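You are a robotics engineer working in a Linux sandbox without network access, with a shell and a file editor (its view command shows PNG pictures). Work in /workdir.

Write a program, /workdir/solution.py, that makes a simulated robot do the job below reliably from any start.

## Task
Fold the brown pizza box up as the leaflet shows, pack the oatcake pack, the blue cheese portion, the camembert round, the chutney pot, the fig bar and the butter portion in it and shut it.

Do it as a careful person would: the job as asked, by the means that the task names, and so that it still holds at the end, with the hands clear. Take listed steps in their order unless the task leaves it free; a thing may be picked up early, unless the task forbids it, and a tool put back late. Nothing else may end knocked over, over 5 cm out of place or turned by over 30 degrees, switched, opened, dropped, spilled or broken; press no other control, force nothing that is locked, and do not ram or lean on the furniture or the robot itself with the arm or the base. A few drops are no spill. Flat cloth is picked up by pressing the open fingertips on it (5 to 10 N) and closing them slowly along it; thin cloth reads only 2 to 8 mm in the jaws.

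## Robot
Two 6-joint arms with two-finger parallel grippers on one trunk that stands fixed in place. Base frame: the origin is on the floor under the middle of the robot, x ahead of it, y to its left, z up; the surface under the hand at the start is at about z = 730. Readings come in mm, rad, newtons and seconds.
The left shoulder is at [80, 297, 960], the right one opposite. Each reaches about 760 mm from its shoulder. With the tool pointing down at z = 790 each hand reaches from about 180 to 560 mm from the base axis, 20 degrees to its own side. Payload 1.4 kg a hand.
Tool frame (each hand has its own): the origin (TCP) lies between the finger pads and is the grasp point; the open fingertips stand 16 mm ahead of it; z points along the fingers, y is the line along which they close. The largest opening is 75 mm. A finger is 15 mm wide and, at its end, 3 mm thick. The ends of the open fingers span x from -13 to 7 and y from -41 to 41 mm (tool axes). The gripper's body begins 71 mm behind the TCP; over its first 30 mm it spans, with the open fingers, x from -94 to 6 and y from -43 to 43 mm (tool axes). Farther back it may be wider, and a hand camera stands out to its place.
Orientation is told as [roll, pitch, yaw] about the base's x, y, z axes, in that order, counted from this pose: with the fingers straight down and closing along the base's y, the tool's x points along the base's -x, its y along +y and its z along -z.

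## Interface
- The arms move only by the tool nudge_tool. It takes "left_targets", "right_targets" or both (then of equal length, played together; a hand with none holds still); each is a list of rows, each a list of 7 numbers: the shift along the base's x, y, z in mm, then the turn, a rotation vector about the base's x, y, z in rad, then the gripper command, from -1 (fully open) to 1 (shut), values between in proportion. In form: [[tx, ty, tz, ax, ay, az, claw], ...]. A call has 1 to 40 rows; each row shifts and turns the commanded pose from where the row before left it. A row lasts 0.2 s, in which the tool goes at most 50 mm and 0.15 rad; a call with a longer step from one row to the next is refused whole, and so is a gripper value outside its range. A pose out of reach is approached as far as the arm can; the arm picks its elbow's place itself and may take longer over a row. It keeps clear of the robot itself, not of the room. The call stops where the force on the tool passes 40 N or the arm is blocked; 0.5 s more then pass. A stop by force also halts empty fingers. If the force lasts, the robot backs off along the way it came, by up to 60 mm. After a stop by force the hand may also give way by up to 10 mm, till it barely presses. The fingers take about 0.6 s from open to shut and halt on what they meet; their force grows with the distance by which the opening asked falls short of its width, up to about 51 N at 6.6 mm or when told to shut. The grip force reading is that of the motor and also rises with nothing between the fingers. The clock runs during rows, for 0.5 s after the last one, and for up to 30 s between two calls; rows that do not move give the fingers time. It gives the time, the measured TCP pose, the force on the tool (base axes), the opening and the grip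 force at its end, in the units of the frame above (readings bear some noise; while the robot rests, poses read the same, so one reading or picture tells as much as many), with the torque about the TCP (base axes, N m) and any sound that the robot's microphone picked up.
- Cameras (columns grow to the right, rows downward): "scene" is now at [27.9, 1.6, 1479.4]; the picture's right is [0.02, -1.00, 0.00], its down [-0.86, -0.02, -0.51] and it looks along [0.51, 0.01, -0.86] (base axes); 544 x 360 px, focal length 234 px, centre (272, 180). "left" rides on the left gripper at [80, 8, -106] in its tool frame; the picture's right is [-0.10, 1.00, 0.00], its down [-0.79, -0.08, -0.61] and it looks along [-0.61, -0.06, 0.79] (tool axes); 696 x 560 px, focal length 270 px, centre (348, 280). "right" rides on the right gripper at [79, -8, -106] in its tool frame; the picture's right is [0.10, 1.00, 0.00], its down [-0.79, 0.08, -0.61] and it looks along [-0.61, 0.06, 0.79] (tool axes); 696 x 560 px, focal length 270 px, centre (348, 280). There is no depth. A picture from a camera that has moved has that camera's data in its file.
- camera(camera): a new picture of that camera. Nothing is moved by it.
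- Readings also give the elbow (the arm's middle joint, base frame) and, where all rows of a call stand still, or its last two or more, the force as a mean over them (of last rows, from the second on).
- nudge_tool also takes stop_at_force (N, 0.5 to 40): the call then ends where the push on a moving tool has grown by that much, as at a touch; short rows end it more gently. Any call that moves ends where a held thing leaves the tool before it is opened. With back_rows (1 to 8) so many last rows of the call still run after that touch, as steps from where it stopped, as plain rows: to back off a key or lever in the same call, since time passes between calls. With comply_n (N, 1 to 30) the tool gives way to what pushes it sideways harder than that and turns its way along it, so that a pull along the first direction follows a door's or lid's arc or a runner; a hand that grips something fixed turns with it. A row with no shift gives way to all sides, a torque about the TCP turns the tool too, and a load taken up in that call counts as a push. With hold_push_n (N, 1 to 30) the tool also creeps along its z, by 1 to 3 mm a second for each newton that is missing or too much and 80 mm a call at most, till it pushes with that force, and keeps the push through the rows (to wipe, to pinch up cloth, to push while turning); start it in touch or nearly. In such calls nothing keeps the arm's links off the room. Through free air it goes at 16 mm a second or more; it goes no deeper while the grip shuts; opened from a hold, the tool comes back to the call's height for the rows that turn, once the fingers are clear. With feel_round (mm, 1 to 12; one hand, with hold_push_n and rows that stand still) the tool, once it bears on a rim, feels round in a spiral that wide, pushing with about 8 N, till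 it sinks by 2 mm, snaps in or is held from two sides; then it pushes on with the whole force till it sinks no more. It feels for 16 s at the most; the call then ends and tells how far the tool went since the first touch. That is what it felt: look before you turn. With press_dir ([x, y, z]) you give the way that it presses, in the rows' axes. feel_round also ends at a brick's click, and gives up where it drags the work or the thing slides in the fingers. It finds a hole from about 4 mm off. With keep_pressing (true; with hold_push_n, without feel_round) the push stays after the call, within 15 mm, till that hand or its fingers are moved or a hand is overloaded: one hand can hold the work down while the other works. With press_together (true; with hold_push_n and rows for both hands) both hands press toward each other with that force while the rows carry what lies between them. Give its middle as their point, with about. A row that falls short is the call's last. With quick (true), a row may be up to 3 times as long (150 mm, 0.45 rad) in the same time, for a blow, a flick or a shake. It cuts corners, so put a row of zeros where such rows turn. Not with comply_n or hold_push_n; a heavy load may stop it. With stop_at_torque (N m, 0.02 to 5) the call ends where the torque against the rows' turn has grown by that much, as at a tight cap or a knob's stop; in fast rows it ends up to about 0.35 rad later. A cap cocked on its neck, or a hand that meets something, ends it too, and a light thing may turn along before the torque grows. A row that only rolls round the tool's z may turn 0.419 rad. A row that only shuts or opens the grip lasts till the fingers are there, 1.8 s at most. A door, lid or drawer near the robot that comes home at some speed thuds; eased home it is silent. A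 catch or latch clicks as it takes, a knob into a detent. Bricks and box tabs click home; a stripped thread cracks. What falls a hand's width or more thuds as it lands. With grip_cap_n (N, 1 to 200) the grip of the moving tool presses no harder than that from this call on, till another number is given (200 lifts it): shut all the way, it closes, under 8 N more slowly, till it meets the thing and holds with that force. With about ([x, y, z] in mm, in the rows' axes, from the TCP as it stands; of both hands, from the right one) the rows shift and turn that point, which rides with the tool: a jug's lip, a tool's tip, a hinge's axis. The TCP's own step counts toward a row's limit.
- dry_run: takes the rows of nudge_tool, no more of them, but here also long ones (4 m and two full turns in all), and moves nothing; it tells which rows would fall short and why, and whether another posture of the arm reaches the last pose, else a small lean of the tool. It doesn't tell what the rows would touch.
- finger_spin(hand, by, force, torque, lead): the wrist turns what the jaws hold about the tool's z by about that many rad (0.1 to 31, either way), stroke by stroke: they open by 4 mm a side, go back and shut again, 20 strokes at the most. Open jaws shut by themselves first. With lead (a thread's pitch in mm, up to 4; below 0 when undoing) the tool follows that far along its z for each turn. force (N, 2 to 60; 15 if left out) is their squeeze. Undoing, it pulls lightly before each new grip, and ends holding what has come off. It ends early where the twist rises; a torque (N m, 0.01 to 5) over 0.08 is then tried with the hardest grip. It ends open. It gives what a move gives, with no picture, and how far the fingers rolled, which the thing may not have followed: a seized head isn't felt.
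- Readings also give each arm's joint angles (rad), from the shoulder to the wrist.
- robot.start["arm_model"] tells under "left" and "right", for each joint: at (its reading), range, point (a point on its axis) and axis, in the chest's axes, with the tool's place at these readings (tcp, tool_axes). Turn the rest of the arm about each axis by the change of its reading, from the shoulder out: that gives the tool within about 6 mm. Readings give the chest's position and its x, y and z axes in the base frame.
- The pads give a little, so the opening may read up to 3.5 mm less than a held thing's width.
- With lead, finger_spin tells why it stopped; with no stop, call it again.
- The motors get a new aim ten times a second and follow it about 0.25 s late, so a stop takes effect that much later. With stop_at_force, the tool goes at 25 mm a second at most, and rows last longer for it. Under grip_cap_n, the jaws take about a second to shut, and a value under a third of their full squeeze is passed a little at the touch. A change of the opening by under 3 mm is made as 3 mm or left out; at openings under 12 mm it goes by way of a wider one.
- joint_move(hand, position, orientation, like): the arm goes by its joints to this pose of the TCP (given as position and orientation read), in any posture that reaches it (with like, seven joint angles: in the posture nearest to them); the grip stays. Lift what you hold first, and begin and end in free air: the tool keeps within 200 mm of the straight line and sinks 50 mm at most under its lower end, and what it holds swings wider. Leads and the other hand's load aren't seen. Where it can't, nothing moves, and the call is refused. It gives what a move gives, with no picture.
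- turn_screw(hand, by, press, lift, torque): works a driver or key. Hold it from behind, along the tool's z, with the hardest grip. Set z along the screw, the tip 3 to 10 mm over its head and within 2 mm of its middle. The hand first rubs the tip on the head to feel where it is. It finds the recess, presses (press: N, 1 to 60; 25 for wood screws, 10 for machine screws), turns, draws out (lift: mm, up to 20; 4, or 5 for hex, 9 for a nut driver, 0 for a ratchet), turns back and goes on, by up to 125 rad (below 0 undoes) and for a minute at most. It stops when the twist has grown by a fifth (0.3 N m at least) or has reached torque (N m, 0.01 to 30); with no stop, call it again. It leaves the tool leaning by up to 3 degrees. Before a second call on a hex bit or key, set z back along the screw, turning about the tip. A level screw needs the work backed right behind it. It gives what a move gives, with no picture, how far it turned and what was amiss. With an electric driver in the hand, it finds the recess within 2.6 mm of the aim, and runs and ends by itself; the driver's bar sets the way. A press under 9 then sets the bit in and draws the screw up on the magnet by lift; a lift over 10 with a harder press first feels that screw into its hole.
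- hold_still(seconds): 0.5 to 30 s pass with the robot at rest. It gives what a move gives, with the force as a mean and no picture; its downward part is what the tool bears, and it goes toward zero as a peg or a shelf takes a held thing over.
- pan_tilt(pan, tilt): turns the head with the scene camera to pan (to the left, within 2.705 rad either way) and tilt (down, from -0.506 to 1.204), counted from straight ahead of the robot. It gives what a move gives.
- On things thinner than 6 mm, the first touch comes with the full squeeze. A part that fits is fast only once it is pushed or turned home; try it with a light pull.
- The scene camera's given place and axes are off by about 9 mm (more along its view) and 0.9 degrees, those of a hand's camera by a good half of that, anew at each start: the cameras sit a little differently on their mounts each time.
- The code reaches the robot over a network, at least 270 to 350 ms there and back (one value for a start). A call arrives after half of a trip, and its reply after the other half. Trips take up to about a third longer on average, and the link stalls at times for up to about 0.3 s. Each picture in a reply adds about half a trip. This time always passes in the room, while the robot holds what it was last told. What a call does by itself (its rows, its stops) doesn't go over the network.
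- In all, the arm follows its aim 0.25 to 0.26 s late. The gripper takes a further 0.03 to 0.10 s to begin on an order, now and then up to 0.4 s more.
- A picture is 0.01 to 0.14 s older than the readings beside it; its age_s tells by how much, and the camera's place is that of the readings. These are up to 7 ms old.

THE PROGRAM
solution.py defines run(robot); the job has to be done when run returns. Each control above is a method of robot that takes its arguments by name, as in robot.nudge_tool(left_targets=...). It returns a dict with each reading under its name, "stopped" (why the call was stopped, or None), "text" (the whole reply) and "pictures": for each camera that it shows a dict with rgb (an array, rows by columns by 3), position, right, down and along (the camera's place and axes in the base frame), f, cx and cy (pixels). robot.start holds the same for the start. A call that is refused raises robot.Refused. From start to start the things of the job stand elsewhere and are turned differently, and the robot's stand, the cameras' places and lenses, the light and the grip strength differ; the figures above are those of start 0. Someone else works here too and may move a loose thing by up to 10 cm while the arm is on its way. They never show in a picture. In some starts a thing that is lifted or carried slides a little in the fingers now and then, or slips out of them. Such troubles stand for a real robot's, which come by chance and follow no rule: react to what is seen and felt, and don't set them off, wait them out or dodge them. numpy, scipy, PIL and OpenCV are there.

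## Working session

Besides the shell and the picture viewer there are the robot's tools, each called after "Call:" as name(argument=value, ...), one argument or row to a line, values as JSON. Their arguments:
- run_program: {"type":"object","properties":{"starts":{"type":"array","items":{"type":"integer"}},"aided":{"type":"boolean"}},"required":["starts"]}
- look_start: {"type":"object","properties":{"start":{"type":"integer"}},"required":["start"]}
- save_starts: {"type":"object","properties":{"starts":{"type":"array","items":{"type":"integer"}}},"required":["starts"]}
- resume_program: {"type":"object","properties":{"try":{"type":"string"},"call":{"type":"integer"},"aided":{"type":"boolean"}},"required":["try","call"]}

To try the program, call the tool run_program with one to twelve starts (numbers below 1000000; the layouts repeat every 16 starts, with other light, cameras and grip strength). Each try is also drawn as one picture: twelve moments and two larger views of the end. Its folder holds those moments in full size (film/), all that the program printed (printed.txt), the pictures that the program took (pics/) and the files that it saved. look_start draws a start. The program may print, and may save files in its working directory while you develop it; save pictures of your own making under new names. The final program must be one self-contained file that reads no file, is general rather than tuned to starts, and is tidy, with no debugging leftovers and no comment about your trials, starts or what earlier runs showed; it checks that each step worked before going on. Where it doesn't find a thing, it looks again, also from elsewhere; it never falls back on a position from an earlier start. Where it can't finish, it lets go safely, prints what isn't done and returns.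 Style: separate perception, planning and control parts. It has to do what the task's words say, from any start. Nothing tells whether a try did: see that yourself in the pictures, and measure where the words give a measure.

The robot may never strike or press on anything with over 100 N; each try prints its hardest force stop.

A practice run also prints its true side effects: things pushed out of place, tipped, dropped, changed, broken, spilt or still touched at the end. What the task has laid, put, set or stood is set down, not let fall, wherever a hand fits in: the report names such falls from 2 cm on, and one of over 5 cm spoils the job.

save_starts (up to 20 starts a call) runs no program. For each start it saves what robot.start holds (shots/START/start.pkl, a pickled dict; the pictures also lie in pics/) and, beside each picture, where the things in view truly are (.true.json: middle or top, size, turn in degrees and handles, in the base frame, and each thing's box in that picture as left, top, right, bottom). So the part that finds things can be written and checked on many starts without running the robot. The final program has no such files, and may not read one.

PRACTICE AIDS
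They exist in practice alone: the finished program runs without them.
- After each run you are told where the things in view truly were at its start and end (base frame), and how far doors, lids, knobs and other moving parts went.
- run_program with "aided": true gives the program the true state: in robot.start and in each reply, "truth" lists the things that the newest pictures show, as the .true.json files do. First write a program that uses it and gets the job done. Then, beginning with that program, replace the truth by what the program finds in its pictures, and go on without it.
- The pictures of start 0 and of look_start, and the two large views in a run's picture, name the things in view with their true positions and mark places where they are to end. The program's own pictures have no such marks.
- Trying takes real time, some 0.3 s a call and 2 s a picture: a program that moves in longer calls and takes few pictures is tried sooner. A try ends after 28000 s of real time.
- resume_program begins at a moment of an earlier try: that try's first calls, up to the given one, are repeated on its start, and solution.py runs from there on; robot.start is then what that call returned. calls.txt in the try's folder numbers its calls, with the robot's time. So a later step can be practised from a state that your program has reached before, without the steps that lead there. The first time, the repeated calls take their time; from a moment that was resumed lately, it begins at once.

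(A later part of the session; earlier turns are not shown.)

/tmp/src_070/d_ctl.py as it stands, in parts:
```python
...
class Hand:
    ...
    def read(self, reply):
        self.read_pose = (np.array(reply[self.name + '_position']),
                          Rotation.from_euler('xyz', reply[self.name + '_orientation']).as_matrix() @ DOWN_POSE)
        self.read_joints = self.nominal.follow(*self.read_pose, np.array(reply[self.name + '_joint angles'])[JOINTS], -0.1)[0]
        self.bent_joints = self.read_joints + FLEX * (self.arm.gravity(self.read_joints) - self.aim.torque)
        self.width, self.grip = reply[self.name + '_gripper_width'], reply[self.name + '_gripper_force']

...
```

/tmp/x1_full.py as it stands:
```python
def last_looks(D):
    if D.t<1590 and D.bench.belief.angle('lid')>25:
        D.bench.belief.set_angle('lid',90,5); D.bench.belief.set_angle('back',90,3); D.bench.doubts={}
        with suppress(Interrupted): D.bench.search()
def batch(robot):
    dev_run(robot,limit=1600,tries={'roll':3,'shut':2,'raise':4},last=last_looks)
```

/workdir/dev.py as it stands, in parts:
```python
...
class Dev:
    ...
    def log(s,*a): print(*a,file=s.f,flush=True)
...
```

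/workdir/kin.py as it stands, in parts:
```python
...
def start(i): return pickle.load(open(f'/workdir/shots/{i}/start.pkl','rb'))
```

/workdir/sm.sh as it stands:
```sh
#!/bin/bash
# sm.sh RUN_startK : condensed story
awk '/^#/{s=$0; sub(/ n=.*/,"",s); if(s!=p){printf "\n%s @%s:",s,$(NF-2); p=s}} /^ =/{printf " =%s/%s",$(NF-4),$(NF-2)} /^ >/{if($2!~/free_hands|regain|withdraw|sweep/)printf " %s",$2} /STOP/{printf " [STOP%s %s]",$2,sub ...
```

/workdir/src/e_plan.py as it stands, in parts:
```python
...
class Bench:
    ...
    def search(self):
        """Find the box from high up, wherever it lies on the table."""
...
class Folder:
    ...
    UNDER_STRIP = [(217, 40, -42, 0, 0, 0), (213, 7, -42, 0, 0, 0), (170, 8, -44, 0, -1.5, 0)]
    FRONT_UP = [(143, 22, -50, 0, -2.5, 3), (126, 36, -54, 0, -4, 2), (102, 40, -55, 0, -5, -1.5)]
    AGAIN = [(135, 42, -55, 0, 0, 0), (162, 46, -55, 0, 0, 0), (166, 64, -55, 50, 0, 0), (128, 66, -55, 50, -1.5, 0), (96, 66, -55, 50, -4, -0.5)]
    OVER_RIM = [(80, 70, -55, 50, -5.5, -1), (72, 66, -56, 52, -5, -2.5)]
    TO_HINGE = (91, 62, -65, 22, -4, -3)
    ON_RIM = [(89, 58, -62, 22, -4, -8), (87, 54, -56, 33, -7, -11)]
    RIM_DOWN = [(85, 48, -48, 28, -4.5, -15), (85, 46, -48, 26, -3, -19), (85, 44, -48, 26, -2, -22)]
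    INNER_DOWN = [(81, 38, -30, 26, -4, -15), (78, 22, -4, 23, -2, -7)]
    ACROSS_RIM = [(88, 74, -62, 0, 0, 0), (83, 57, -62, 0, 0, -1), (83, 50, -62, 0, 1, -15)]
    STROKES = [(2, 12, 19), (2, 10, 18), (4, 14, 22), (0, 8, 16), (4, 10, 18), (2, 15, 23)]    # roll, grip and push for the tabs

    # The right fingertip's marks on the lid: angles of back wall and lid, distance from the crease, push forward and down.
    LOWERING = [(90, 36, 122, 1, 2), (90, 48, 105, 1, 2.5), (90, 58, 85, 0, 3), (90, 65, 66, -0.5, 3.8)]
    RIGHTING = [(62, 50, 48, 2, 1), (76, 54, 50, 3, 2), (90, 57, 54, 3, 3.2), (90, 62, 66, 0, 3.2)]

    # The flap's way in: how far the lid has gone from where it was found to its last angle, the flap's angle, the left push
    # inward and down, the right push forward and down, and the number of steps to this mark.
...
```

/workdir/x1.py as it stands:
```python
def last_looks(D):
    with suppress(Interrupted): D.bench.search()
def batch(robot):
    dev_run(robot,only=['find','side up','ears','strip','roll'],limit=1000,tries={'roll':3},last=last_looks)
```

Call:
run_program(
  starts=[170,171,174,177],
  aided=true,
)

```text
start 170: the program ran to its end; ended at 671 s after 244 calls; force stops 0; side effects: none; picture: runs/072_start170/film.png
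truly, at the start (base frame, mm): brown pizza box middle [396.0, -283.0, 731.0], turned -178.0 degrees; oatcake pack middle [331.0, 125.0, 743.0], turned -109.0 degrees; brown pizza box inside top [396.0, -285.0, 733.0], turned -178.0 degrees; blue cheese portion middle [306.0, 53.0, 742.0], turned -109.0 degrees; camembert round middle [411.0, 98.0, 743.0], turned -109.0 degrees; chutney pot middle [387.0, 26.0, 743.0], turned -109.0 degrees; fig bar middle [492.0, 71.0, 742.0], turned -109.0 degrees; butter portion middle [467.0, -1.0, 742.0], turned -109.0 degrees; brown pizza box right front ear middle [272.0, -164.0, 731.0], turned to -0.0 degrees (shut 90.0, open 0.0); brown pizza box right side middle [278.0, -289.0, 731.0], turned to 0.0 degrees (shut 90.0, open 0.0); steel tray middle [399.0, 62.0, 736.0], turned -109.0 degrees; brown pizza box front wall middle [391.0, -160.0, 731.0], turned to -0.0 degrees (shut 90.0, open 0.0); brown pizza box wall top middle [390.0, -132.0, 731.0], turned to -0.0 degrees (shut 90.0, open 0.0); brown pizza box inner wall middle [388.0, -105.0, 731.0], turned to 0.0 degrees (shut 90.0, open 0.0); brown pizza box right back ear middle [283.0, -412.0, 731.0], turned to 0.0 degrees (shut 90.0, open 0.0); brown pizza box left front ear middle [509.0, -153.0, 731.0], turned to -0.0 degrees (shut 90.0, open 0.0)
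truly, at the end (base frame, mm): brown pizza box middle [452.0, -197.0, 732.0], turned 174.0 degrees; oatcake pack middle [331.0, 125.0, 743.0], turned -109.0 degrees; brown pizza box inside top [452.0, -199.0, 733.0], turned 174.0 degrees; blue cheese portion middle [306.0, 53.0, 742.0], turned -109.0 degrees; camembert round middle [411.0, 98.0, 743.0], turned -109.0 degrees; chutney pot middle [387.0, 26.0, 743.0], turned -109.0 degrees; fig bar middle [492.0, 71.0, 742.0], turned -109.0 degrees; butter portion middle [467.0, -1.0, 742.0], turned -109.0 degrees; brown pizza box right back ear middle [375.0, -288.0, 756.0], turned to 84.3 degrees (shut 90.0, open 0.0); brown pizza box right side middle [358.0, -187.0, 756.0], turned to 90.2 degrees (shut 90.0, open 0.0); brown pizza box left back ear middle [507.0, -302.0, 756.0], turned to 84.6 degrees (shut 90.0, open 0.0); brown pizza box back wall middle [438.0, -320.0, 732.0], turned to -0.1 degrees (shut 90.0, open 0.0); brown pizza box wall top middle [462.0, -102.0, 780.0], turned to 91.0 degrees (shut 90.0, open 0.0); brown pizza box right front ear middle [398.0, -95.0, 756.0], turned to 89.6 degrees (shut 90.0, open 0.0); brown pizza box left side middle [545.0, -208.0, 756.0], turned to 89.4 degrees (shut 90.0, open 0.0); brown pizza box inner wall middle [462.0, -106.0, 756.0], turned to 88.2 degrees (shut 90.0, open 0.0)
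truly, parts that move: brown pizza box right front ear turns from 90 (shut) to 0 (open) degrees: -0 at the start, -1.5 to 150.6 on the way, 89.6 at the end; brown pizza box right side turns from 90 (shut) to 0 (open) degrees: 0 at the start, 0 to 135.5 on the way, 90.2 at the end; brown pizza box front wall turns from 90 (shut) to 0 (open) degrees: -0 at the start, -1 to 90.6 on the way, 89.4 at the end; brown pizza box wall top turns from 90 (shut) to 0 (open) degrees: -0 at the start, -0.1 to 97.6 on the way, 91 at the end; brown pizza box inner wall turns from 90 (shut) to 0 (open) degrees: 0 at the start, -0.1 to 111.7 on the way, 88.2 at the end; brown pizza box right back ear turns from 90 (shut) to 0 (open) degrees: 0 at the start, -1.6 to 150.3 on the way, 84.3 at the end; brown pizza box left front ear turns from 90 (shut) to 0 (open) degrees: -0 at the start, -26.4 to 148.5 on the way, 89.6 at the end; brown pizza box left side turns from 90 (shut) to 0 (open) degrees: 0 at the start, 0 to 147 on the way, 89.4 at the end
The box is folded, packed and shut.

start 171: the program ran to its end; ended at 685 s after 263 calls; force stops 2, the hardest at 40 N; side effects: none; picture: runs/072_start171/film.png
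truly, at the start (base frame, mm): brown pizza box middle [405.0, -174.0, 731.0], turned 145.0 degrees; oatcake pack middle [357.0, 205.0, 743.0], turned -93.0 degrees; brown pizza box inside top [404.0, -175.0, 733.0], turned 145.0 degrees; blue cheese portion middle [353.0, 129.0, 742.0], turned -93.0 degrees; camembert round middle [442.0, 200.0, 743.0], turned -93.0 degrees; chutney pot middle [438.0, 125.0, 743.0], turned -93.0 degrees; fig bar middle [527.0, 196.0, 742.0], turned -93.0 degrees; butter portion middle [523.0, 120.0, 742.0], turned -93.0 degrees; steel tray middle [440.0, 163.0, 736.0], turned -93.0 degrees; brown pizza box right side middle [308.0, -106.0, 731.0], turned to 0.0 degrees (shut 90.0, open 0.0); brown pizza box right back ear middle [238.0, -207.0, 731.0], turned to 0.0 degrees (shut 90.0, open 0.0); brown pizza box right front ear middle [379.0, -3.0, 731.0], turned to 0.0 degrees (shut 90.0, open 0.0); brown pizza box back wall middle [335.0, -275.0, 731.0], turned to -0.0 degrees (shut 90.0, open 0.0); brown pizza box front wall middle [476.0, -72.0, 731.0], turned to -0.0 degrees (shut 90.0, open 0.0); brown pizza box wall top middle [492.0, -49.0, 731.0], turned to -0.0 degrees (shut 90.0, open 0.0); brown pizza box right lid wing middle [176.0, -313.0, 731.0], turned to 0.0 degrees (shut 90.0, open 0.0)
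truly, at the end (base frame, mm): brown pizza box middle [418.0, -84.0, 732.0], turned -179.0 degrees; oatcake pack middle [357.0, 205.0, 743.0], turned -93.0 degrees; brown pizza box inside top [418.0, -86.0, 733.0], turned -179.0 degrees; blue cheese portion middle [353.0, 129.0, 742.0], turned -93.0 degrees; camembert round middle [442.0, 200.0, 743.0], turned -93.0 degrees; chutney pot middle [438.0, 125.0, 743.0], turned -93.0 degrees; fig bar middle [527.0, 196.0, 742.0], turned -93.0 degrees; butter portion middle [523.0, 120.0, 742.0], turned -93.0 degrees; brown pizza box right back ear middle [354.0, -184.0, 756.0], turned to 84.4 degrees (shut 90.0, open 0.0); brown pizza box back wall middle [421.0, -208.0, 732.0], turned to -0.0 degrees (shut 90.0, open 0.0); brown pizza box lid middle [424.0, -327.0, 731.0], turned to 0.0 degrees (shut 90.0, open 0.0); brown pizza box left back ear middle [487.0, -182.0, 756.0], turned to 82.5 degrees (shut 90.0, open 0.0); brown pizza box right lid wing middle [315.0, -332.0, 732.0], turned to 0.4 degrees (shut 90.0, open 0.0); brown pizza box right side middle [324.0, -87.0, 756.0], turned to 90.3 degrees (shut 90.0, open 0.0); brown pizza box left lid wing middle [533.0, -327.0, 732.0], turned to 0.1 degrees (shut 90.0, open 0.0); brown pizza box lid flap middle [427.0, -441.0, 732.0], turned to 0.0 degrees (shut 90.0, open 0.0)
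truly, parts that move: brown pizza box right side turns from 90 (shut) to 0 (open) degrees: 0 at the start, 0 to 139.4 on the way, 90.3 at the end; brown pizza box right back ear turns from 90 (shut) to 0 (open) degrees: 0 at the start, -7.4 to 150.7 on the way, 84.4 at the end; brown pizza box right front ear turns from 90 (shut) to 0 (open) degrees: 0 at the start, -7.1 to 150.8 on the way, 89.6 at the end; brown pizza box back wall turns from 90 (shut) to 0 (open) degrees: -0 at the start, -0.4 to 0.2 on the way, -0 at the end; brown pizza box front wall turns from 90 (shut) to 0 (open) degrees: -0 at the start, -0.8 to 90.6 on the way, 89.4 at the end; brown pizza box wall top turns from 90 (shut) to 0 (open) degrees: -0 at the start, -0.2 to 97.7 on the way, 93.4 at the end; brown pizza box right lid wing turns from 90 (shut) to 0 (open) degrees: 0 at the start, 0 to 0.4 on the way, 0.4 at the end; brown pizza box left back ear turns from 90 (shut) to 0 (open) degrees: 0 at the start, -27.8 to 146.1 on the way, 82.5 at the end
The box is folded, packed and shut.

start 174: the program ran to its end; ended at 714 s after 277 calls; force stops 1, the hardest at 40 N; side effects: none; picture: runs/072_start174/film.png
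truly, at the start (base frame, mm): brown pizza box middle [509.0, -159.0, 731.0], turned -170.0 degrees; oatcake pack middle [510.0, 331.0, 743.0], turned -152.0 degrees; brown pizza box inside top [510.0, -161.0, 733.0], turned -170.0 degrees; blue cheese portion middle [442.0, 296.0, 742.0], turned -152.0 degrees; camembert round middle [549.0, 256.0, 743.0], turned -152.0 degrees; chutney pot middle [482.0, 221.0, 743.0], turned -152.0 degrees; fig bar middle [589.0, 181.0, 742.0], turned -152.0 degrees; butter portion middle [521.0, 145.0, 742.0], turned -152.0 degrees; steel tray middle [516.0, 238.0, 736.0], turned -152.0 degrees; brown pizza box right front ear middle [372.0, -56.0, 731.0], turned to -0.0 degrees (shut 90.0, open 0.0); brown pizza box right side middle [392.0, -179.0, 731.0], turned to 0.0 degrees (shut 90.0, open 0.0); brown pizza box wall top middle [484.0, -10.0, 731.0], turned to -0.0 degrees (shut 90.0, open 0.0); brown pizza box inner wall middle [479.0, 17.0, 731.0], turned to 0.0 degrees (shut 90.0, open 0.0); brown pizza box front wall middle [489.0, -37.0, 731.0], turned to -0.0 degrees (shut 90.0, open 0.0); brown pizza box right back ear middle [413.0, -301.0, 731.0], turned to 0.0 degrees (shut 90.0, open 0.0); red napkin middle [765.0, 298.0, 747.0], its own corners [[744.0, 402.0, 731.0], [671.0, 286.0, 735.0], [756.0, 154.0, 756.0], [867.0, 354.0, 731.0]], 35% lying open
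truly, at the end (base frame, mm): brown pizza box middle [445.0, -88.0, 732.0], turned 180.0 degrees; oatcake pack middle [510.0, 331.0, 743.0], turned -152.0 degrees; brown pizza box inside top [445.0, -90.0, 733.0], turned 180.0 degrees; blue cheese portion middle [442.0, 296.0, 742.0], turned -152.0 degrees; camembert round middle [549.0, 256.0, 743.0], turned -152.0 degrees; chutney pot middle [482.0, 221.0, 743.0], turned -152.0 degrees; fig bar middle [589.0, 181.0, 742.0], turned -152.0 degrees; butter portion middle [521.0, 145.0, 742.0], turned -152.0 degrees; brown pizza box right back ear middle [378.0, -186.0, 756.0], turned to 84.3 degrees (shut 90.0, open 0.0); brown pizza box right lid wing middle [335.0, -333.0, 732.0], turned to 0.1 degrees (shut 90.0, open 0.0); brown pizza box back wall middle [445.0, -212.0, 732.0], turned to -0.2 degrees (shut 90.0, open 0.0); brown pizza box lid middle [444.0, -330.0, 731.0], turned to 0.2 degrees (shut 90.0, open 0.0); brown pizza box left back ear middle [512.0, -187.0, 756.0], turned to 83.9 degrees (shut 90.0, open 0.0); brown pizza box right side middle [351.0, -88.0, 756.0], turned to 89.4 degrees (shut 90.0, open 0.0); brown pizza box left lid wing middle [553.0, -334.0, 732.0], turned to 0.1 degrees (shut 90.0, open 0.0); brown pizza box lid flap middle [444.0, -444.0, 732.0], turned to 0.0 degrees (shut 90.0, open 0.0)
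truly, parts that move: brown pizza box right front ear turns from 90 (shut) to 0 (open) degrees: -0 at the start, -5.9 to 150.2 on the way, 89.6 at the end; brown pizza box right side turns from 90 (shut) to 0 (open) degrees: 0 at the start, 0 to 138.5 on the way, 89.4 at the end; brown pizza box wall top turns from 90 (shut) to 0 (open) degrees: -0 at the start, -0.1 to 97 on the way, 90 at the end; brown pizza box inner wall turns from 90 (shut) to 0 (open) degrees: 0 at the start, -0.1 to 107.4 on the way, 89.1 at the end; brown pizza box front wall turns from 90 (shut) to 0 (open) degrees: -0 at the start, -0.8 to 90.7 on the way, 89.4 at the end; brown pizza box right back ear turns from 90 (shut) to 0 (open) degrees: 0 at the start, -6.1 to 150.2 on the way, 84.3 at the end; brown pizza box left front ear turns from 90 (shut) to 0 (open) degrees: -0 at the start, -26.9 to 148.4 on the way, 89.6 at the end; brown pizza box back wall turns from 90 (shut) to 0 (open) degrees: -0 at the start, -0.2 to 0.3 on the way, -0.2 at the end
The box is folded, packed and shut.

start 177: the program ran to its end; ended at 561 s after 209 calls; force stops 0; side effects: none; picture: runs/072_start177/film.png
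truly, at the start (base frame, mm): brown pizza box middle [403.0, -279.0, 731.0], turned 154.0 degrees; oatcake pack middle [350.0, 71.0, 743.0], turned -87.0 degrees; brown pizza box inside top [402.0, -281.0, 733.0], turned 154.0 degrees; blue cheese portion middle [355.0, -5.0, 742.0], turned -87.0 degrees; camembert round middle [435.0, 76.0, 743.0], turned -87.0 degrees; chutney pot middle [440.0, 0.0, 743.0], turned -87.0 degrees; fig bar middle [520.0, 81.0, 742.0], turned -87.0 degrees; butter portion middle [525.0, 5.0, 742.0], turned -87.0 degrees; brown pizza box right side middle [296.0, -228.0, 731.0], turned to 0.0 degrees (shut 90.0, open 0.0); brown pizza box right front ear middle [351.0, -115.0, 731.0], turned to -0.0 degrees (shut 90.0, open 0.0); brown pizza box front wall middle [457.0, -168.0, 731.0], turned to -0.0 degrees (shut 90.0, open 0.0); brown pizza box wall top middle [469.0, -143.0, 731.0], turned to -0.0 degrees (shut 90.0, open 0.0); brown pizza box inner wall middle [481.0, -118.0, 731.0], turned to 0.0 degrees (shut 90.0, open 0.0); brown pizza box right back ear middle [243.0, -339.0, 731.0], turned to 0.0 degrees (shut 90.0, open 0.0); brown pizza box back wall middle [349.0, -391.0, 731.0], turned to -0.0 degrees (shut 90.0, open 0.0); brown pizza box left side middle [510.0, -331.0, 731.0], turned to 0.0 degrees (shut 90.0, open 0.0)
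truly, at the end (base frame, mm): brown pizza box middle [403.0, -190.0, 732.0], turned -179.0 degrees; oatcake pack middle [350.0, 71.0, 743.0], turned -87.0 degrees; brown pizza box inside top [403.0, -192.0, 733.0], turned -179.0 degrees; blue cheese portion middle [355.0, -5.0, 742.0], turned -87.0 degrees; camembert round middle [435.0, 76.0, 743.0], turned -87.0 degrees; chutney pot middle [440.0, 0.0, 743.0], turned -87.0 degrees; fig bar middle [520.0, 81.0, 742.0], turned -87.0 degrees; butter portion middle [525.0, 5.0, 742.0], turned -87.0 degrees; brown pizza box right back ear middle [337.0, -289.0, 756.0], turned to 84.6 degrees (shut 90.0, open 0.0); brown pizza box left back ear middle [470.0, -288.0, 756.0], turned to 84.2 degrees (shut 90.0, open 0.0); brown pizza box right side middle [309.0, -191.0, 756.0], turned to 90.4 degrees (shut 90.0, open 0.0); brown pizza box back wall middle [404.0, -314.0, 732.0], turned to -0.1 degrees (shut 90.0, open 0.0); brown pizza box wall top middle [401.0, -94.0, 780.0], turned to 91.4 degrees (shut 90.0, open 0.0); brown pizza box left side middle [497.0, -189.0, 756.0], turned to 89.4 degrees (shut 90.0, open 0.0); brown pizza box inner wall middle [402.0, -98.0, 756.0], turned to 87.8 degrees (shut 90.0, open 0.0); brown pizza box front wall middle [401.0, -91.0, 756.0], turned to 89.4 degrees (shut 90.0, open 0.0)
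truly, parts that move: brown pizza box right side turns from 90 (shut) to 0 (open) degrees: 0 at the start, 0 to 145.8 on the way, 90.4 at the end; brown pizza box right front ear turns from 90 (shut) to 0 (open) degrees: -0 at the start, -22.8 to 150.6 on the way, 89.6 at the end; brown pizza box front wall turns from 90 (shut) to 0 (open) degrees: -0 at the start, -1.1 to 90.6 on the way, 89.4 at the end; brown pizza box wall top turns from 90 (shut) to 0 (open) degrees: -0 at the start, -0.1 to 97.7 on the way, 91.4 at the end; brown pizza box inner wall turns from 90 (shut) to 0 (open) degrees: 0 at the start, 0 to 111.6 on the way, 87.8 at the end; brown pizza box right back ear turns from 90 (shut) to 0 (open) degrees: 0 at the start, -23.3 to 150.6 on the way, 84.6 at the end; brown pizza box back wall turns from 90 (shut) to 0 (open) degrees: -0 at the start, -0.4 to 0.3 on the way, -0.1 at the end; brown pizza box left side turns from 90 (shut) to 0 (open) degrees: 0 at the start, 0 to 147.4 on the way, 89.4 at the end
The box is folded, packed and shut.
```

```bash
cd /workdir; for k in 170 171 174 177; do echo "== $k"; W=420 ./sm.sh 072_start$k 2>/dev/null | grep -E "STOP|INT|REJ|leant"; awk '/> level_rim/{on=1} on&&n++<8' runs/072_start$k/log.txt | sed 's/ r([^)]*)//g' | cut -c1-120 | sed -n '3,7p'; done
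```

```text
== 170
# fold the far side up @n=55: =0/0 lift [STOP62 the arm was blocked (h] =10/11 lift [STOP70 the arm was blocked (h] =10/11 lift [STOP79 the arm was blocked (h] =16/16 lift [STOP88 the arm was blocked (h] =23/20 carry grip_side =22/20 roll_up =40/39 bend_over =89/87
# roll the front wall @n=186: grip_side grip_side fold_rim [STOP219 the held thing left th] [STOP221 the held thing left th] seat_tabs [229 heard click, click] level_rim search
  231 629s L(-9 88 67) e(-4 4 -7) f(1 -0 2) w0 g42 | inner=98 [407 -201 -1]
  232 631s L(-9 84 53) e(-4 4 -4) f(1 -2 -1) w0 g42 |  [407 -201 -1]
  233 633s L(-6 83 52) e(-1 4 2) f(1 -1 -16) w0 g42 | rim=90 inner=89 [407 -201 -1]
  234 644s R(-94 -46 23) e(-1 1 1) f(-0 2 -18) w2 g54 |  [407 -201 -1]
  235 646s L(-10 82 71) e(-5 2 -5) f(0 -1 -0) w0 g42 |  [407 -201 -1]
== 171
# fold the near side up @n=19: =0/0 lift =13/12 roll_up [STOP38 the force on the tool ] =27/35 bend_over =81/83
# fold the far side up @n=52: =-0/0 lift =7/8 roll_up [STOP67 the force on the tool ] =10/11 carry grip_side =10/11 lift =15/15 roll_up =36/37 bend_over =89/88
# roll the front wall @n=173: grip_side grip_side fold_rim [STOP203 the arm was blocked; t] grip_side grip_side fold_rim [STOP238 the held thing left th] [STOP242 the held thing left th] seat_tabs [248 heard click, click] level_rim search
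  250 643s L(-8 87 67) e(-3 3 -7) f(-0 1 2) w0 g39 |  [403 -167 -1]
  251 644s L(-8 82 54) e(-3 2 -3) f(1 -2 -1) w0 g39 |  [403 -167 -1]
  252 646s L(-6 81 51) e(-1 1 1) f(0 0 -16) w0 g39 | rim=94 inner=86 [403 -167 -1]
  253 657s R(-95 -45 23) e(-2 -0 0) f(-1 3 -18) w2 g51 |  [403 -166 -1]
  254 660s L(-10 81 72) e(-5 1 -4) f(-0 0 -0) w0 g39 |  [403 -166 -1]
== 174
# fold the far side up @n=92: =0/0 lift =6/6 roll_up =10/10 lift [STOP121 the force on the tool ] =9/11 carry grip_side =9/11 lift =16/16 roll_up =38/37 bend_over =89/88
# roll the front wall @n=227: grip_side grip_side fold_rim [STOP258 the held thing left th] seat_tabs [262 heard click, click] level_rim search
  264 674s L(-6 83 70) e(-1 1 -4) f(0 0 1) w0 g41 |  [448 -156 -1]
  265 675s L(-8 80 51) e(-3 3 -6) f(1 -1 -0) w0 g41 |  [448 -156 -1]
  266 677s L(-6 80 49) e(-1 3 -1) f(0 1 -15) w0 g40 | rim=89 inner=90 [448 -156 -1]
  267 688s R(-94 -44 24) e(0 2 1) f(-1 3 -16) w2 g55 |  [448 -156 -1]
  268 690s L(-7 78 70) e(-2 1 -6) f(-1 1 -0) w0 g40 |  [448 -156 -1]
== 177
# roll the front wall @n=151: grip_side grip_side fold_rim [STOP184 the held thing left th] [STOP186 the held thing left th] [STOP188 the held thing left th] seat_tabs [195 heard click, click] level_rim [STOP199 the arm was blocked; t] search
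  197 530s L(-8 88 71) e(-3 2 -3) f(0 1 2) w0 g46 |  [404 -197 -1]
  198 531s L(-7 83 52) e(-2 3 -5) f(0 -1 -0) w0 g46 |  [404 -197 -1]
  STOP 199 stopped in row 5 (left hand): the arm was blocked; the commanded pose is now the measured one
  199 533s L(-2 80 57) e(3 0 7) f(0 1 -17) w0 g46 | rim=91 inner=88 [404 -197 -1]
  INTERRUPTED level_rim stopped in row 5 (left hand): the arm was blocked; the comma ['level_rim:1726', 'sweep:1673', 'p
```

```bash
cd /workdir; awk '/> level_rim/{on=1} on' runs/072_start177/log.txt | sed -n '5,22p' | cut -c1-150; echo; awk '/# roll the front/{on=1} on' runs/072_start171/log.txt | sed 's/ r([^)]*)//g' | grep -n -B9 -A12 "STOP 203" | cut -c1-160
```

```text
  STOP 199 stopped in row 5 (left hand): the arm was blocked; the commanded pose is now the measured one
  199 533s L(-2 80 57) e(3 0 7) r(-1 -1 -0) f(0 1 -17) w0 g46 | rim=91 inner=88 [404 -197 -1]
  INTERRUPTED level_rim stopped in row 5 (left hand): the arm was blocked; the comma ['level_rim:1726', 'sweep:1673', 'play:985']
 > free_hands
 > withdraw left
  200 537s L(-15 117 65) e(-7 7 -12) r(1 2 -1) f(1 -1 1) w75 g0 |  [403 -190 1]
 > regain left
  201 538s |  [403 -190 1]
 > withdraw right
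  202 543s R(-100 -56 75) e(-3 -0 -2) r(0 0 0) f(-0 -1 5) w75 g0 |  [403 -190 1]
 > regain right
  203 544s |  [403 -190 1]
  204 548s L(-106 567 198) e(-4 3 -2) r(-0 1 -0) f(1 -0 3) w75 g0 |  [403 -190 1]
# roll the front wall n=204 t=548 cpu=12
 > free_hands
 > withdraw right
  205 552s R(-100 -67 115) e(-2 1 1) r(0 -0 0) f(-0 -1 4) w75 g0 |  [403 -190 1]
  206 556s R(-131 -363 198) e(-2 2 -2) r(1 0 -0) f(-0 -0 2) w75 g0 |  [403 -190 1]

25-  195 529s L(-6 126 69) e(-1 -2 3) f(1 -2 -0) w50 g0 | front=63 [408 -167 -1]
26-  196 531s L(-7 90 73) e(-2 -6 7) f(1 -3 -1) w50 g0 | front=90 FFE=90 [408 -167 -1]
27- > fold_rim
28-  197 532s L(-7 81 72) e(-2 1 2) f(1 -7 -3) w50 g0 | rim=13 inner=36 [408 -167 -1]
29-  198 533s L(-6 73 69) e(-1 1 3) f(1 -7 -4) w53 g0 | rim=22 inner=44 NFE=92 FFE=92 [408 -167 -1]
30-  199 535s L(-3 87 68) e(2 -4 6) f(-1 -1 -2) w22 g2 | rim=12 inner=28 [408 -169 -2]
31-  200 537s L(-3 85 66) e(2 -4 8) f(-0 -4 -11) w23 g5 | rim=16 inner=33 [408 -169 -2]
32-  201 538s L(-2 80 61) e(3 -7 7) f(-0 -5 -12) w34 g4 | rim=39 inner=41 [408 -169 -2]
33-  202 540s L(-3 77 47) e(2 -8 -1) f(-1 -1 -14) w27 g5 | rim=93 inner=36 NFE=90 [408 -169 -2]
34:  STOP 203 stopped in row 3 (left hand): the arm was blocked; the commanded pose is now the measured one
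35-  203 542s L(0 76 52) e(5 -9 6) f(-0 0 -19) w26 g7 | rim=96 FFE=90 [408 -169 -2]
36-  INTERRUPTED fold_rim stopped in row 3 (left hand): the arm was blocked; the comma ['fold_rim:1685', 'sweep:1673', 'play:985']
37- > free_hands
38- > withdraw left
39-  204 546s L(-11 116 68) e(-3 6 -9) f(-0 -0 1) w75 g0 | front=52 rim=53 inner=22 FFE=86 [408 -169 -2]
40- > regain left
41-  205 547s |  [408 -169 -2]
42- > withdraw right
43-  206 551s R(-97 -58 77) e(-1 -1 0) f(-0 -0 3) w75 g0 | NS=83 [409 -169 -2]
44- > regain right
45-  207 552s |  [409 -169 -2]
46-  208 556s L(-95 537 199) e(-3 1 -1) f(0 0 2) w75 g0 |  [409 -169 -2]
```

```bash
cd /workdir; python3 - <<'E'
import glob,re
for d in sorted(glob.glob('runs/069_start*')+glob.glob('runs/07[02]_start*')):
    L=open(d+'/log.txt').read()
    for m in re.finditer('> fold_rim',L):
        seg=L[m.end():]; seg=seg[:re.search(r'\n >|\n#',seg).start()]; rim=None; out=[]
        for l in seg.split('\n'):
            r=re.search(r'rim=(\S+)',l); rim=r[1] if r else rim
            a=re.search(r'L\((\S+) (\S+) (\S+)\) e\((\S+) (\S+) (\S+)\).* f\(\S+ \S+ (\S+)\)',l)
            if a and abs(float(a[2])-float(a[5])-85)<1.1 and float(a[3])-float(a[6])>42: out.append(f'y{a[2]} z{a[3]} f{a[7]} rim{rim}')
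        print(d[5:],' | '.join(out))
E
```

```text
069_start153 y79 z42 f-14 rim97
070_start154 y77 z46 f-13 rim97 | y77 z42 f-17 rim86
070_start155 y76 z45 f-12 rim96
070_start156 y77 z43 f-15 rim97
070_start157 y74 z46 f-13 rim97 | y76 z43 f-16 rim97
070_start158 y77 z41 f-12 rim97
070_start159 y79 z46 f-16 rim92
070_start160 y77 z45 f-13 rim96
070_start161 y77 z43 f-15 rim96
070_start162 y79 z43 f-15 rim97
070_start163 y77 z46 f-12 rim94 | y80 z43 f-16 rim97
070_start164 y78 z47 f-14 rim96 | y79 z41 f-17 rim96
070_start167 y77 z41 f-15 rim98
072_start170 y78 z49 f-17 rim96 | y79 z43 f-19 rim96
072_start171 y77 z47 f-14 rim93 | y76 z52 f-19 rim96
072_start171 y78 z48 f-13 rim96 | y80 z43 f-18 rim96
072_start174 y77 z43 f-14 rim94
072_start177 y77 z47 f-15 rim97 | y78 z41 f-18 rim97
```

```bash
cd /workdir; sed -i 's/(83, 50, -62, 0, 1, -15)\]/(83, 50, -62, 0, 1, -13)]/' src/e_plan.py; cp /tmp/x1_full.py x1.py; ./mb.sh; ./fk.sh 3 9 | cut -c1-120; ./mk.sh final; python3 -m py_compile solution.py && echo compiled; grep -n "ACROSS_RIM" solution.py; tail -4 solution.py; rm -rf /tmp/src_073; cp -r src /tmp/src_073; cp solution.py /tmp/solution_073.py
```

```text
== 3 The box is folded, packed and shut.  # END n=414 t=1061 base=
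# pack the foods  > stow oatcake left L1 p15 (-51 -39)   INTERRUPTED stow fell ['stow:48']
== 9 The box is folded, packed and shut.  # END n=429 t=1097 base=
# pack the foods  > stow butter  left L1 p33 (0 33)   INTERRUPTED stow fell ['stow:48']
compiled
1377:    ACROSS_RIM = [(88, 74, -62, 0, 0, 0), (83, 57, -62, 0, 0, -1), (83, 50, -62, 0, 1, -13)]
1726:        self.sweep([(y + aside, *mark) for y, *mark in self.ACROSS_RIM])

def run(robot):
    bench = Bench(robot)
    work(bench, job(bench, Folder(bench), Packer(bench)))
```

Call:
run_program(
  starts=[210,211,212,215,216,217,218,219,221,223,225,230],
  aided=false,
)

```text
start 210: the program ran to its end; ended at 1595 s after 633 calls; force stops 1, the hardest at 40 N; side effects: none; picture: runs/073_start210/film.png
truly, at the start (base frame, mm): brown pizza box middle [547.0, -152.0, 731.0], turned 158.0 degrees; oatcake pack middle [489.0, 178.0, 743.0], turned 5.0 degrees; brown pizza box inside top [546.0, -154.0, 733.0], turned 158.0 degrees; blue cheese portion middle [565.0, 184.0, 742.0], turned 5.0 degrees; camembert round middle [482.0, 262.0, 743.0], turned 5.0 degrees; chutney pot middle [558.0, 269.0, 743.0], turned 5.0 degrees; fig bar middle [475.0, 347.0, 742.0], turned 5.0 degrees; butter portion middle [551.0, 353.0, 742.0], turned 5.0 degrees; brown pizza box right side middle [436.0, -109.0, 731.0], turned to 0.0 degrees (shut 90.0, open 0.0); brown pizza box right front ear middle [483.0, 8.0, 731.0], turned to -0.0 degrees (shut 90.0, open 0.0); brown pizza box right back ear middle [391.0, -223.0, 731.0], turned to 0.0 degrees (shut 90.0, open 0.0); brown pizza box front wall middle [592.0, -37.0, 731.0], turned to -0.0 degrees (shut 90.0, open 0.0); brown pizza box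 right lid wing middle [355.0, -340.0, 731.0], turned to 0.0 degrees (shut 90.0, open 0.0); brown pizza box wall top middle [603.0, -11.0, 731.0], turned to -0.0 degrees (shut 90.0, open 0.0); brown pizza box back wall middle [501.0, -267.0, 731.0], turned to -0.0 degrees (shut 90.0, open 0.0); brown pizza box inner wall middle [613.0, 14.0, 731.0], turned to 0.0 degrees (shut 90.0, open 0.0)
truly, at the end (base frame, mm): brown pizza box middle [451.0, -81.0, 731.0], turned 179.0 degrees; steel tray middle [532.0, 265.0, 736.0], turned 8.0 degrees; brown pizza box wall top middle [453.0, 15.0, 780.0], turned to 91.1 degrees (shut 90.0, open 0.0); brown pizza box front wall middle [453.0, 18.0, 756.0], turned to 89.4 degrees (shut 90.0, open 0.0); brown pizza box inner wall middle [453.0, 11.0, 756.0], turned to 88.1 degrees (shut 90.0, open 0.0); brown pizza box lid flap middle [453.0, 7.0, 759.0], turned to 86.7 degrees (shut 90.0, open 0.0); brown pizza box right back ear middle [382.0, -175.0, 756.0], turned to 89.4 degrees (shut 90.0, open 0.0)
truly, parts that move: brown pizza box right side turns from 90 (shut) to 0 (open) degrees: 0 at the start, 0 to 139.3 on the way, 89.6 at the end; brown pizza box right front ear turns from 90 (shut) to 0 (open) degrees: -0 at the start, -6.8 to 149.9 on the way, 89.6 at the end; brown pizza box right back ear turns from 90 (shut) to 0 (open) degrees: 0 at the start, -7.1 to 150.5 on the way, 89.4 at the end; brown pizza box front wall turns from 90 (shut) to 0 (open) degrees: -0 at the start, -0.9 to 90.7 on the way, 89.4 at the end; brown pizza box right lid wing turns from 90 (shut) to 0 (open) degrees: 0 at the start, 0 to 152.7 on the way, 89.4 at the end; brown pizza box wall top turns from 90 (shut) to 0 (open)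 degrees: -0 at the start, -0.1 to 97.8 on the way, 91.1 at the end; brown pizza box back wall turns from 90 (shut) to 0 (open) degrees: -0 at the start, -1.5 to 90.5 on the way, 87.4 at the end; brown pizza box inner wall turns from 90 (shut) to 0 (open) degrees: 0 at the start, 0 to 112.1 on the way, 88.1 at the end
The box is folded, packed and shut.

start 211: the program ran to its end; ended at 1323 s after 497 calls; force stops 2, the hardest at 40 N; side effects: none; picture: runs/073_start211/film.png
truly, at the start (base frame, mm): brown pizza box middle [419.0, -136.0, 731.0], turned -179.0 degrees; oatcake pack middle [337.0, 185.0, 743.0], turned -85.0 degrees; brown pizza box inside top [419.0, -138.0, 733.0], turned -179.0 degrees; blue cheese portion middle [344.0, 109.0, 742.0], turned -85.0 degrees; camembert round middle [422.0, 192.0, 743.0], turned -85.0 degrees; chutney pot middle [428.0, 116.0, 743.0], turned -85.0 degrees; fig bar middle [506.0, 199.0, 742.0], turned -85.0 degrees; butter portion middle [513.0, 124.0, 742.0], turned -85.0 degrees; brown pizza box right side middle [300.0, -139.0, 731.0], turned to 0.0 degrees (shut 90.0, open 0.0); brown pizza box right front ear middle [297.0, -15.0, 731.0], turned to -0.0 degrees (shut 90.0, open 0.0); brown pizza box front wall middle [415.0, -13.0, 731.0], turned to -0.0 degrees (shut 90.0, open 0.0); brown pizza box wall top middle [415.0, 15.0, 731.0], turned to -0.0 degrees (shut 90.0, open 0.0); brown pizza box right back ear middle [303.0, -263.0, 731.0], turned to 0.0 degrees (shut 90.0, open 0.0); brown pizza box inner wall middle [414.0, 43.0, 731.0], turned to 0.0 degrees (shut 90.0, open 0.0); brown pizza box back wall middle [422.0, -260.0, 731.0], turned to -0.0 degrees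 (shut 90.0, open 0.0); steel tray middle [425.0, 154.0, 736.0], turned -85.0 degrees
truly, at the end (base frame, mm): brown pizza box middle [416.0, -88.0, 731.0], turned 179.0 degrees; steel tray middle [425.0, 154.0, 736.0], turned -85.0 degrees; brown pizza box wall top middle [419.0, 8.0, 781.0], turned to 88.9 degrees (shut 90.0, open 0.0); brown pizza box front wall middle [419.0, 12.0, 756.0], turned to 89.4 degrees (shut 90.0, open 0.0); red napkin middle [665.0, 298.0, 747.0], its own corners [[644.0, 402.0, 731.0], [572.0, 285.0, 735.0], [656.0, 154.0, 756.0], [767.0, 354.0, 731.0]], 35% lying open; brown pizza box inner wall middle [418.0, 5.0, 757.0], turned to 90.3 degrees (shut 90.0, open 0.0); brown pizza box right back ear middle [347.0, -182.0, 756.0], turned to 89.5 degrees (shut 90.0, open 0.0); brown pizza box back wall middle [414.0, -187.0, 756.0], turned to 88.6 degrees (shut 90.0, open 0.0)
truly, parts that move: brown pizza box right side turns from 90 (shut) to 0 (open) degrees: 0 at the start, 0 to 137.3 on the way, 89.5 at the end; brown pizza box right front ear turns from 90 (shut) to 0 (open) degrees: -0 at the start, -4 to 150.9 on the way, 89.6 at the end; brown pizza box front wall turns from 90 (shut) to 0 (open) degrees: -0 at the start, -1.4 to 90.7 on the way, 89.4 at the end; brown pizza box wall top turns from 90 (shut) to 0 (open) degrees: -0 at the start, -0.1 to 97.6 on the way, 88.9 at the end; brown pizza box right back ear turns from 90 (shut) to 0 (open) degrees: 0 at the start, -4.2 to 150.4 on the way, 89.5 at the end; brown pizza box inner wall turns from 90 (shut) to 0 (open) degrees: 0 at the start, -0.1 to 110.3 on the way, 90.3 at the end; brown pizza box back wall turns from 90 (shut) to 0 (open) degrees: -0 at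 the start, -2 to 90.5 on the way, 88.6 at the end; brown pizza box left side turns from 90 (shut) to 0 (open) degrees: 0 at the start, 0 to 146.3 on the way, 89.5 at the end
The box is folded, packed and shut.

start 212: the program ran to its end; ended at 1387 s after 523 calls; force stops 2, the hardest at 40 N; side effects: none; picture: runs/073_start212/film.png
truly, at the start (base frame, mm): brown pizza box middle [508.0, -145.0, 731.0], turned -178.0 degrees; oatcake pack middle [455.0, 143.0, 743.0], turned 18.0 degrees; brown pizza box inside top [508.0, -147.0, 733.0], turned -178.0 degrees; blue cheese portion middle [528.0, 166.0, 742.0], turned 18.0 degrees; camembert round middle [429.0, 223.0, 743.0], turned 18.0 degrees; chutney pot middle [501.0, 247.0, 743.0], turned 18.0 degrees; fig bar middle [402.0, 304.0, 742.0], turned 18.0 degrees; butter portion middle [474.0, 328.0, 742.0], turned 18.0 degrees; steel tray middle [465.0, 235.0, 736.0], turned 18.0 degrees; brown pizza box right front ear middle [384.0, -25.0, 731.0], turned to -0.0 degrees (shut 90.0, open 0.0); brown pizza box right side middle [389.0, -150.0, 731.0], turned to 0.0 degrees (shut 90.0, open 0.0); brown pizza box front wall middle [503.0, -22.0, 731.0], turned to -0.0 degrees (shut 90.0, open 0.0); brown pizza box wall top middle [502.0, 6.0, 731.0], turned to -0.0 degrees (shut 90.0, open 0.0); brown pizza box inner wall middle [501.0, 34.0, 731.0], turned to 0.0 degrees (shut 90.0, open 0.0); brown pizza box right back ear middle [394.0, -273.0, 731.0], turned to 0.0 degrees (shut 90.0, open 0.0); brown pizza box back wall middle [513.0, -269.0, 731.0], turned to -0.0 degrees (shut 90.0, open 0.0)
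truly, at the end (base frame, mm): brown pizza box middle [446.0, -79.0, 731.0], turned 177.0 degrees; steel tray middle [465.0, 235.0, 736.0], turned 18.0 degrees; brown pizza box wall top middle [450.0, 17.0, 781.0], turned to 87.3 degrees (shut 90.0, open 0.0); brown pizza box front wall middle [450.0, 20.0, 756.0], turned to 89.4 degrees (shut 90.0, open 0.0); brown pizza box inner wall middle [450.0, 13.0, 757.0], turned to 91.8 degrees (shut 90.0, open 0.0); brown pizza box lid flap middle [450.0, 9.0, 760.0], turned to 87.0 degrees (shut 90.0, open 0.0); brown pizza box right back ear middle [375.0, -172.0, 756.0], turned to 89.4 degrees (shut 90.0, open 0.0)
truly, parts that move: brown pizza box right front ear turns from 90 (shut) to 0 (open) degrees: -0 at the start, -3.9 to 150.9 on the way, 89.6 at the end; brown pizza box right side turns from 90 (shut) to 0 (open) degrees: 0 at the start, 0 to 137.2 on the way, 89.8 at the end; brown pizza box front wall turns from 90 (shut) to 0 (open) degrees: -0 at the start, -1.6 to 90.6 on the way, 89.4 at the end; brown pizza box wall top turns from 90 (shut) to 0 (open) degrees: -0 at the start, -0.1 to 97.4 on the way, 87.3 at the end; brown pizza box inner wall turns from 90 (shut) to 0 (open) degrees: 0 at the start, 0 to 111.7 on the way, 91.8 at the end; brown pizza box right back ear turns from 90 (shut) to 0 (open) degrees: 0 at the start, -4 to 149.8 on the way, 89.4 at the end; brown pizza box back wall turns from 90 (shut) to 0 (open) degrees: -0 at the start, -1.1 to 90.5 on the way, 87.4 at the end; brown pizza box right lid wing turns from 90 (shut) to 0 (open) degrees: 0 at the start, 0 to 149.9 on the way, 88.7 at the end
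The box is folded, packed and shut.

start 215: the program ran to its end; ended at 1207 s after 443 calls; force stops 0; side effects: none; picture: runs/073_start215/film.png
truly, at the start (base frame, mm): brown pizza box middle [512.0, -207.0, 731.0], turned 167.0 degrees; oatcake pack middle [430.0, 198.0, 743.0], turned -99.0 degrees; brown pizza box inside top [511.0, -209.0, 733.0], turned 167.0 degrees; blue cheese portion middle [418.0, 123.0, 742.0], turned -99.0 degrees; camembert round middle [514.0, 184.0, 743.0], turned -99.0 degrees; chutney pot middle [502.0, 109.0, 743.0], turned -99.0 degrees; fig bar middle [598.0, 170.0, 742.0], turned -99.0 degrees; butter portion middle [586.0, 95.0, 742.0], turned -99.0 degrees; brown pizza box right front ear middle [424.0, -59.0, 731.0], turned to -0.0 degrees (shut 90.0, open 0.0); brown pizza box right side middle [396.0, -181.0, 731.0], turned to 0.0 degrees (shut 90.0, open 0.0); steel tray middle [508.0, 146.0, 736.0], turned -99.0 degrees; brown pizza box front wall middle [540.0, -87.0, 731.0], turned to -0.0 degrees (shut 90.0, open 0.0); brown pizza box wall top middle [546.0, -60.0, 731.0], turned to -0.0 degrees (shut 90.0, open 0.0); brown pizza box inner wall middle [552.0, -33.0, 731.0], turned to 0.0 degrees (shut 90.0, open 0.0); brown pizza box right back ear middle [369.0, -301.0, 731.0], turned to 0.0 degrees (shut 90.0, open 0.0); brown pizza box back wall middle [484.0, -328.0, 731.0], turned to -0.0 degrees (shut 90.0, open 0.0)
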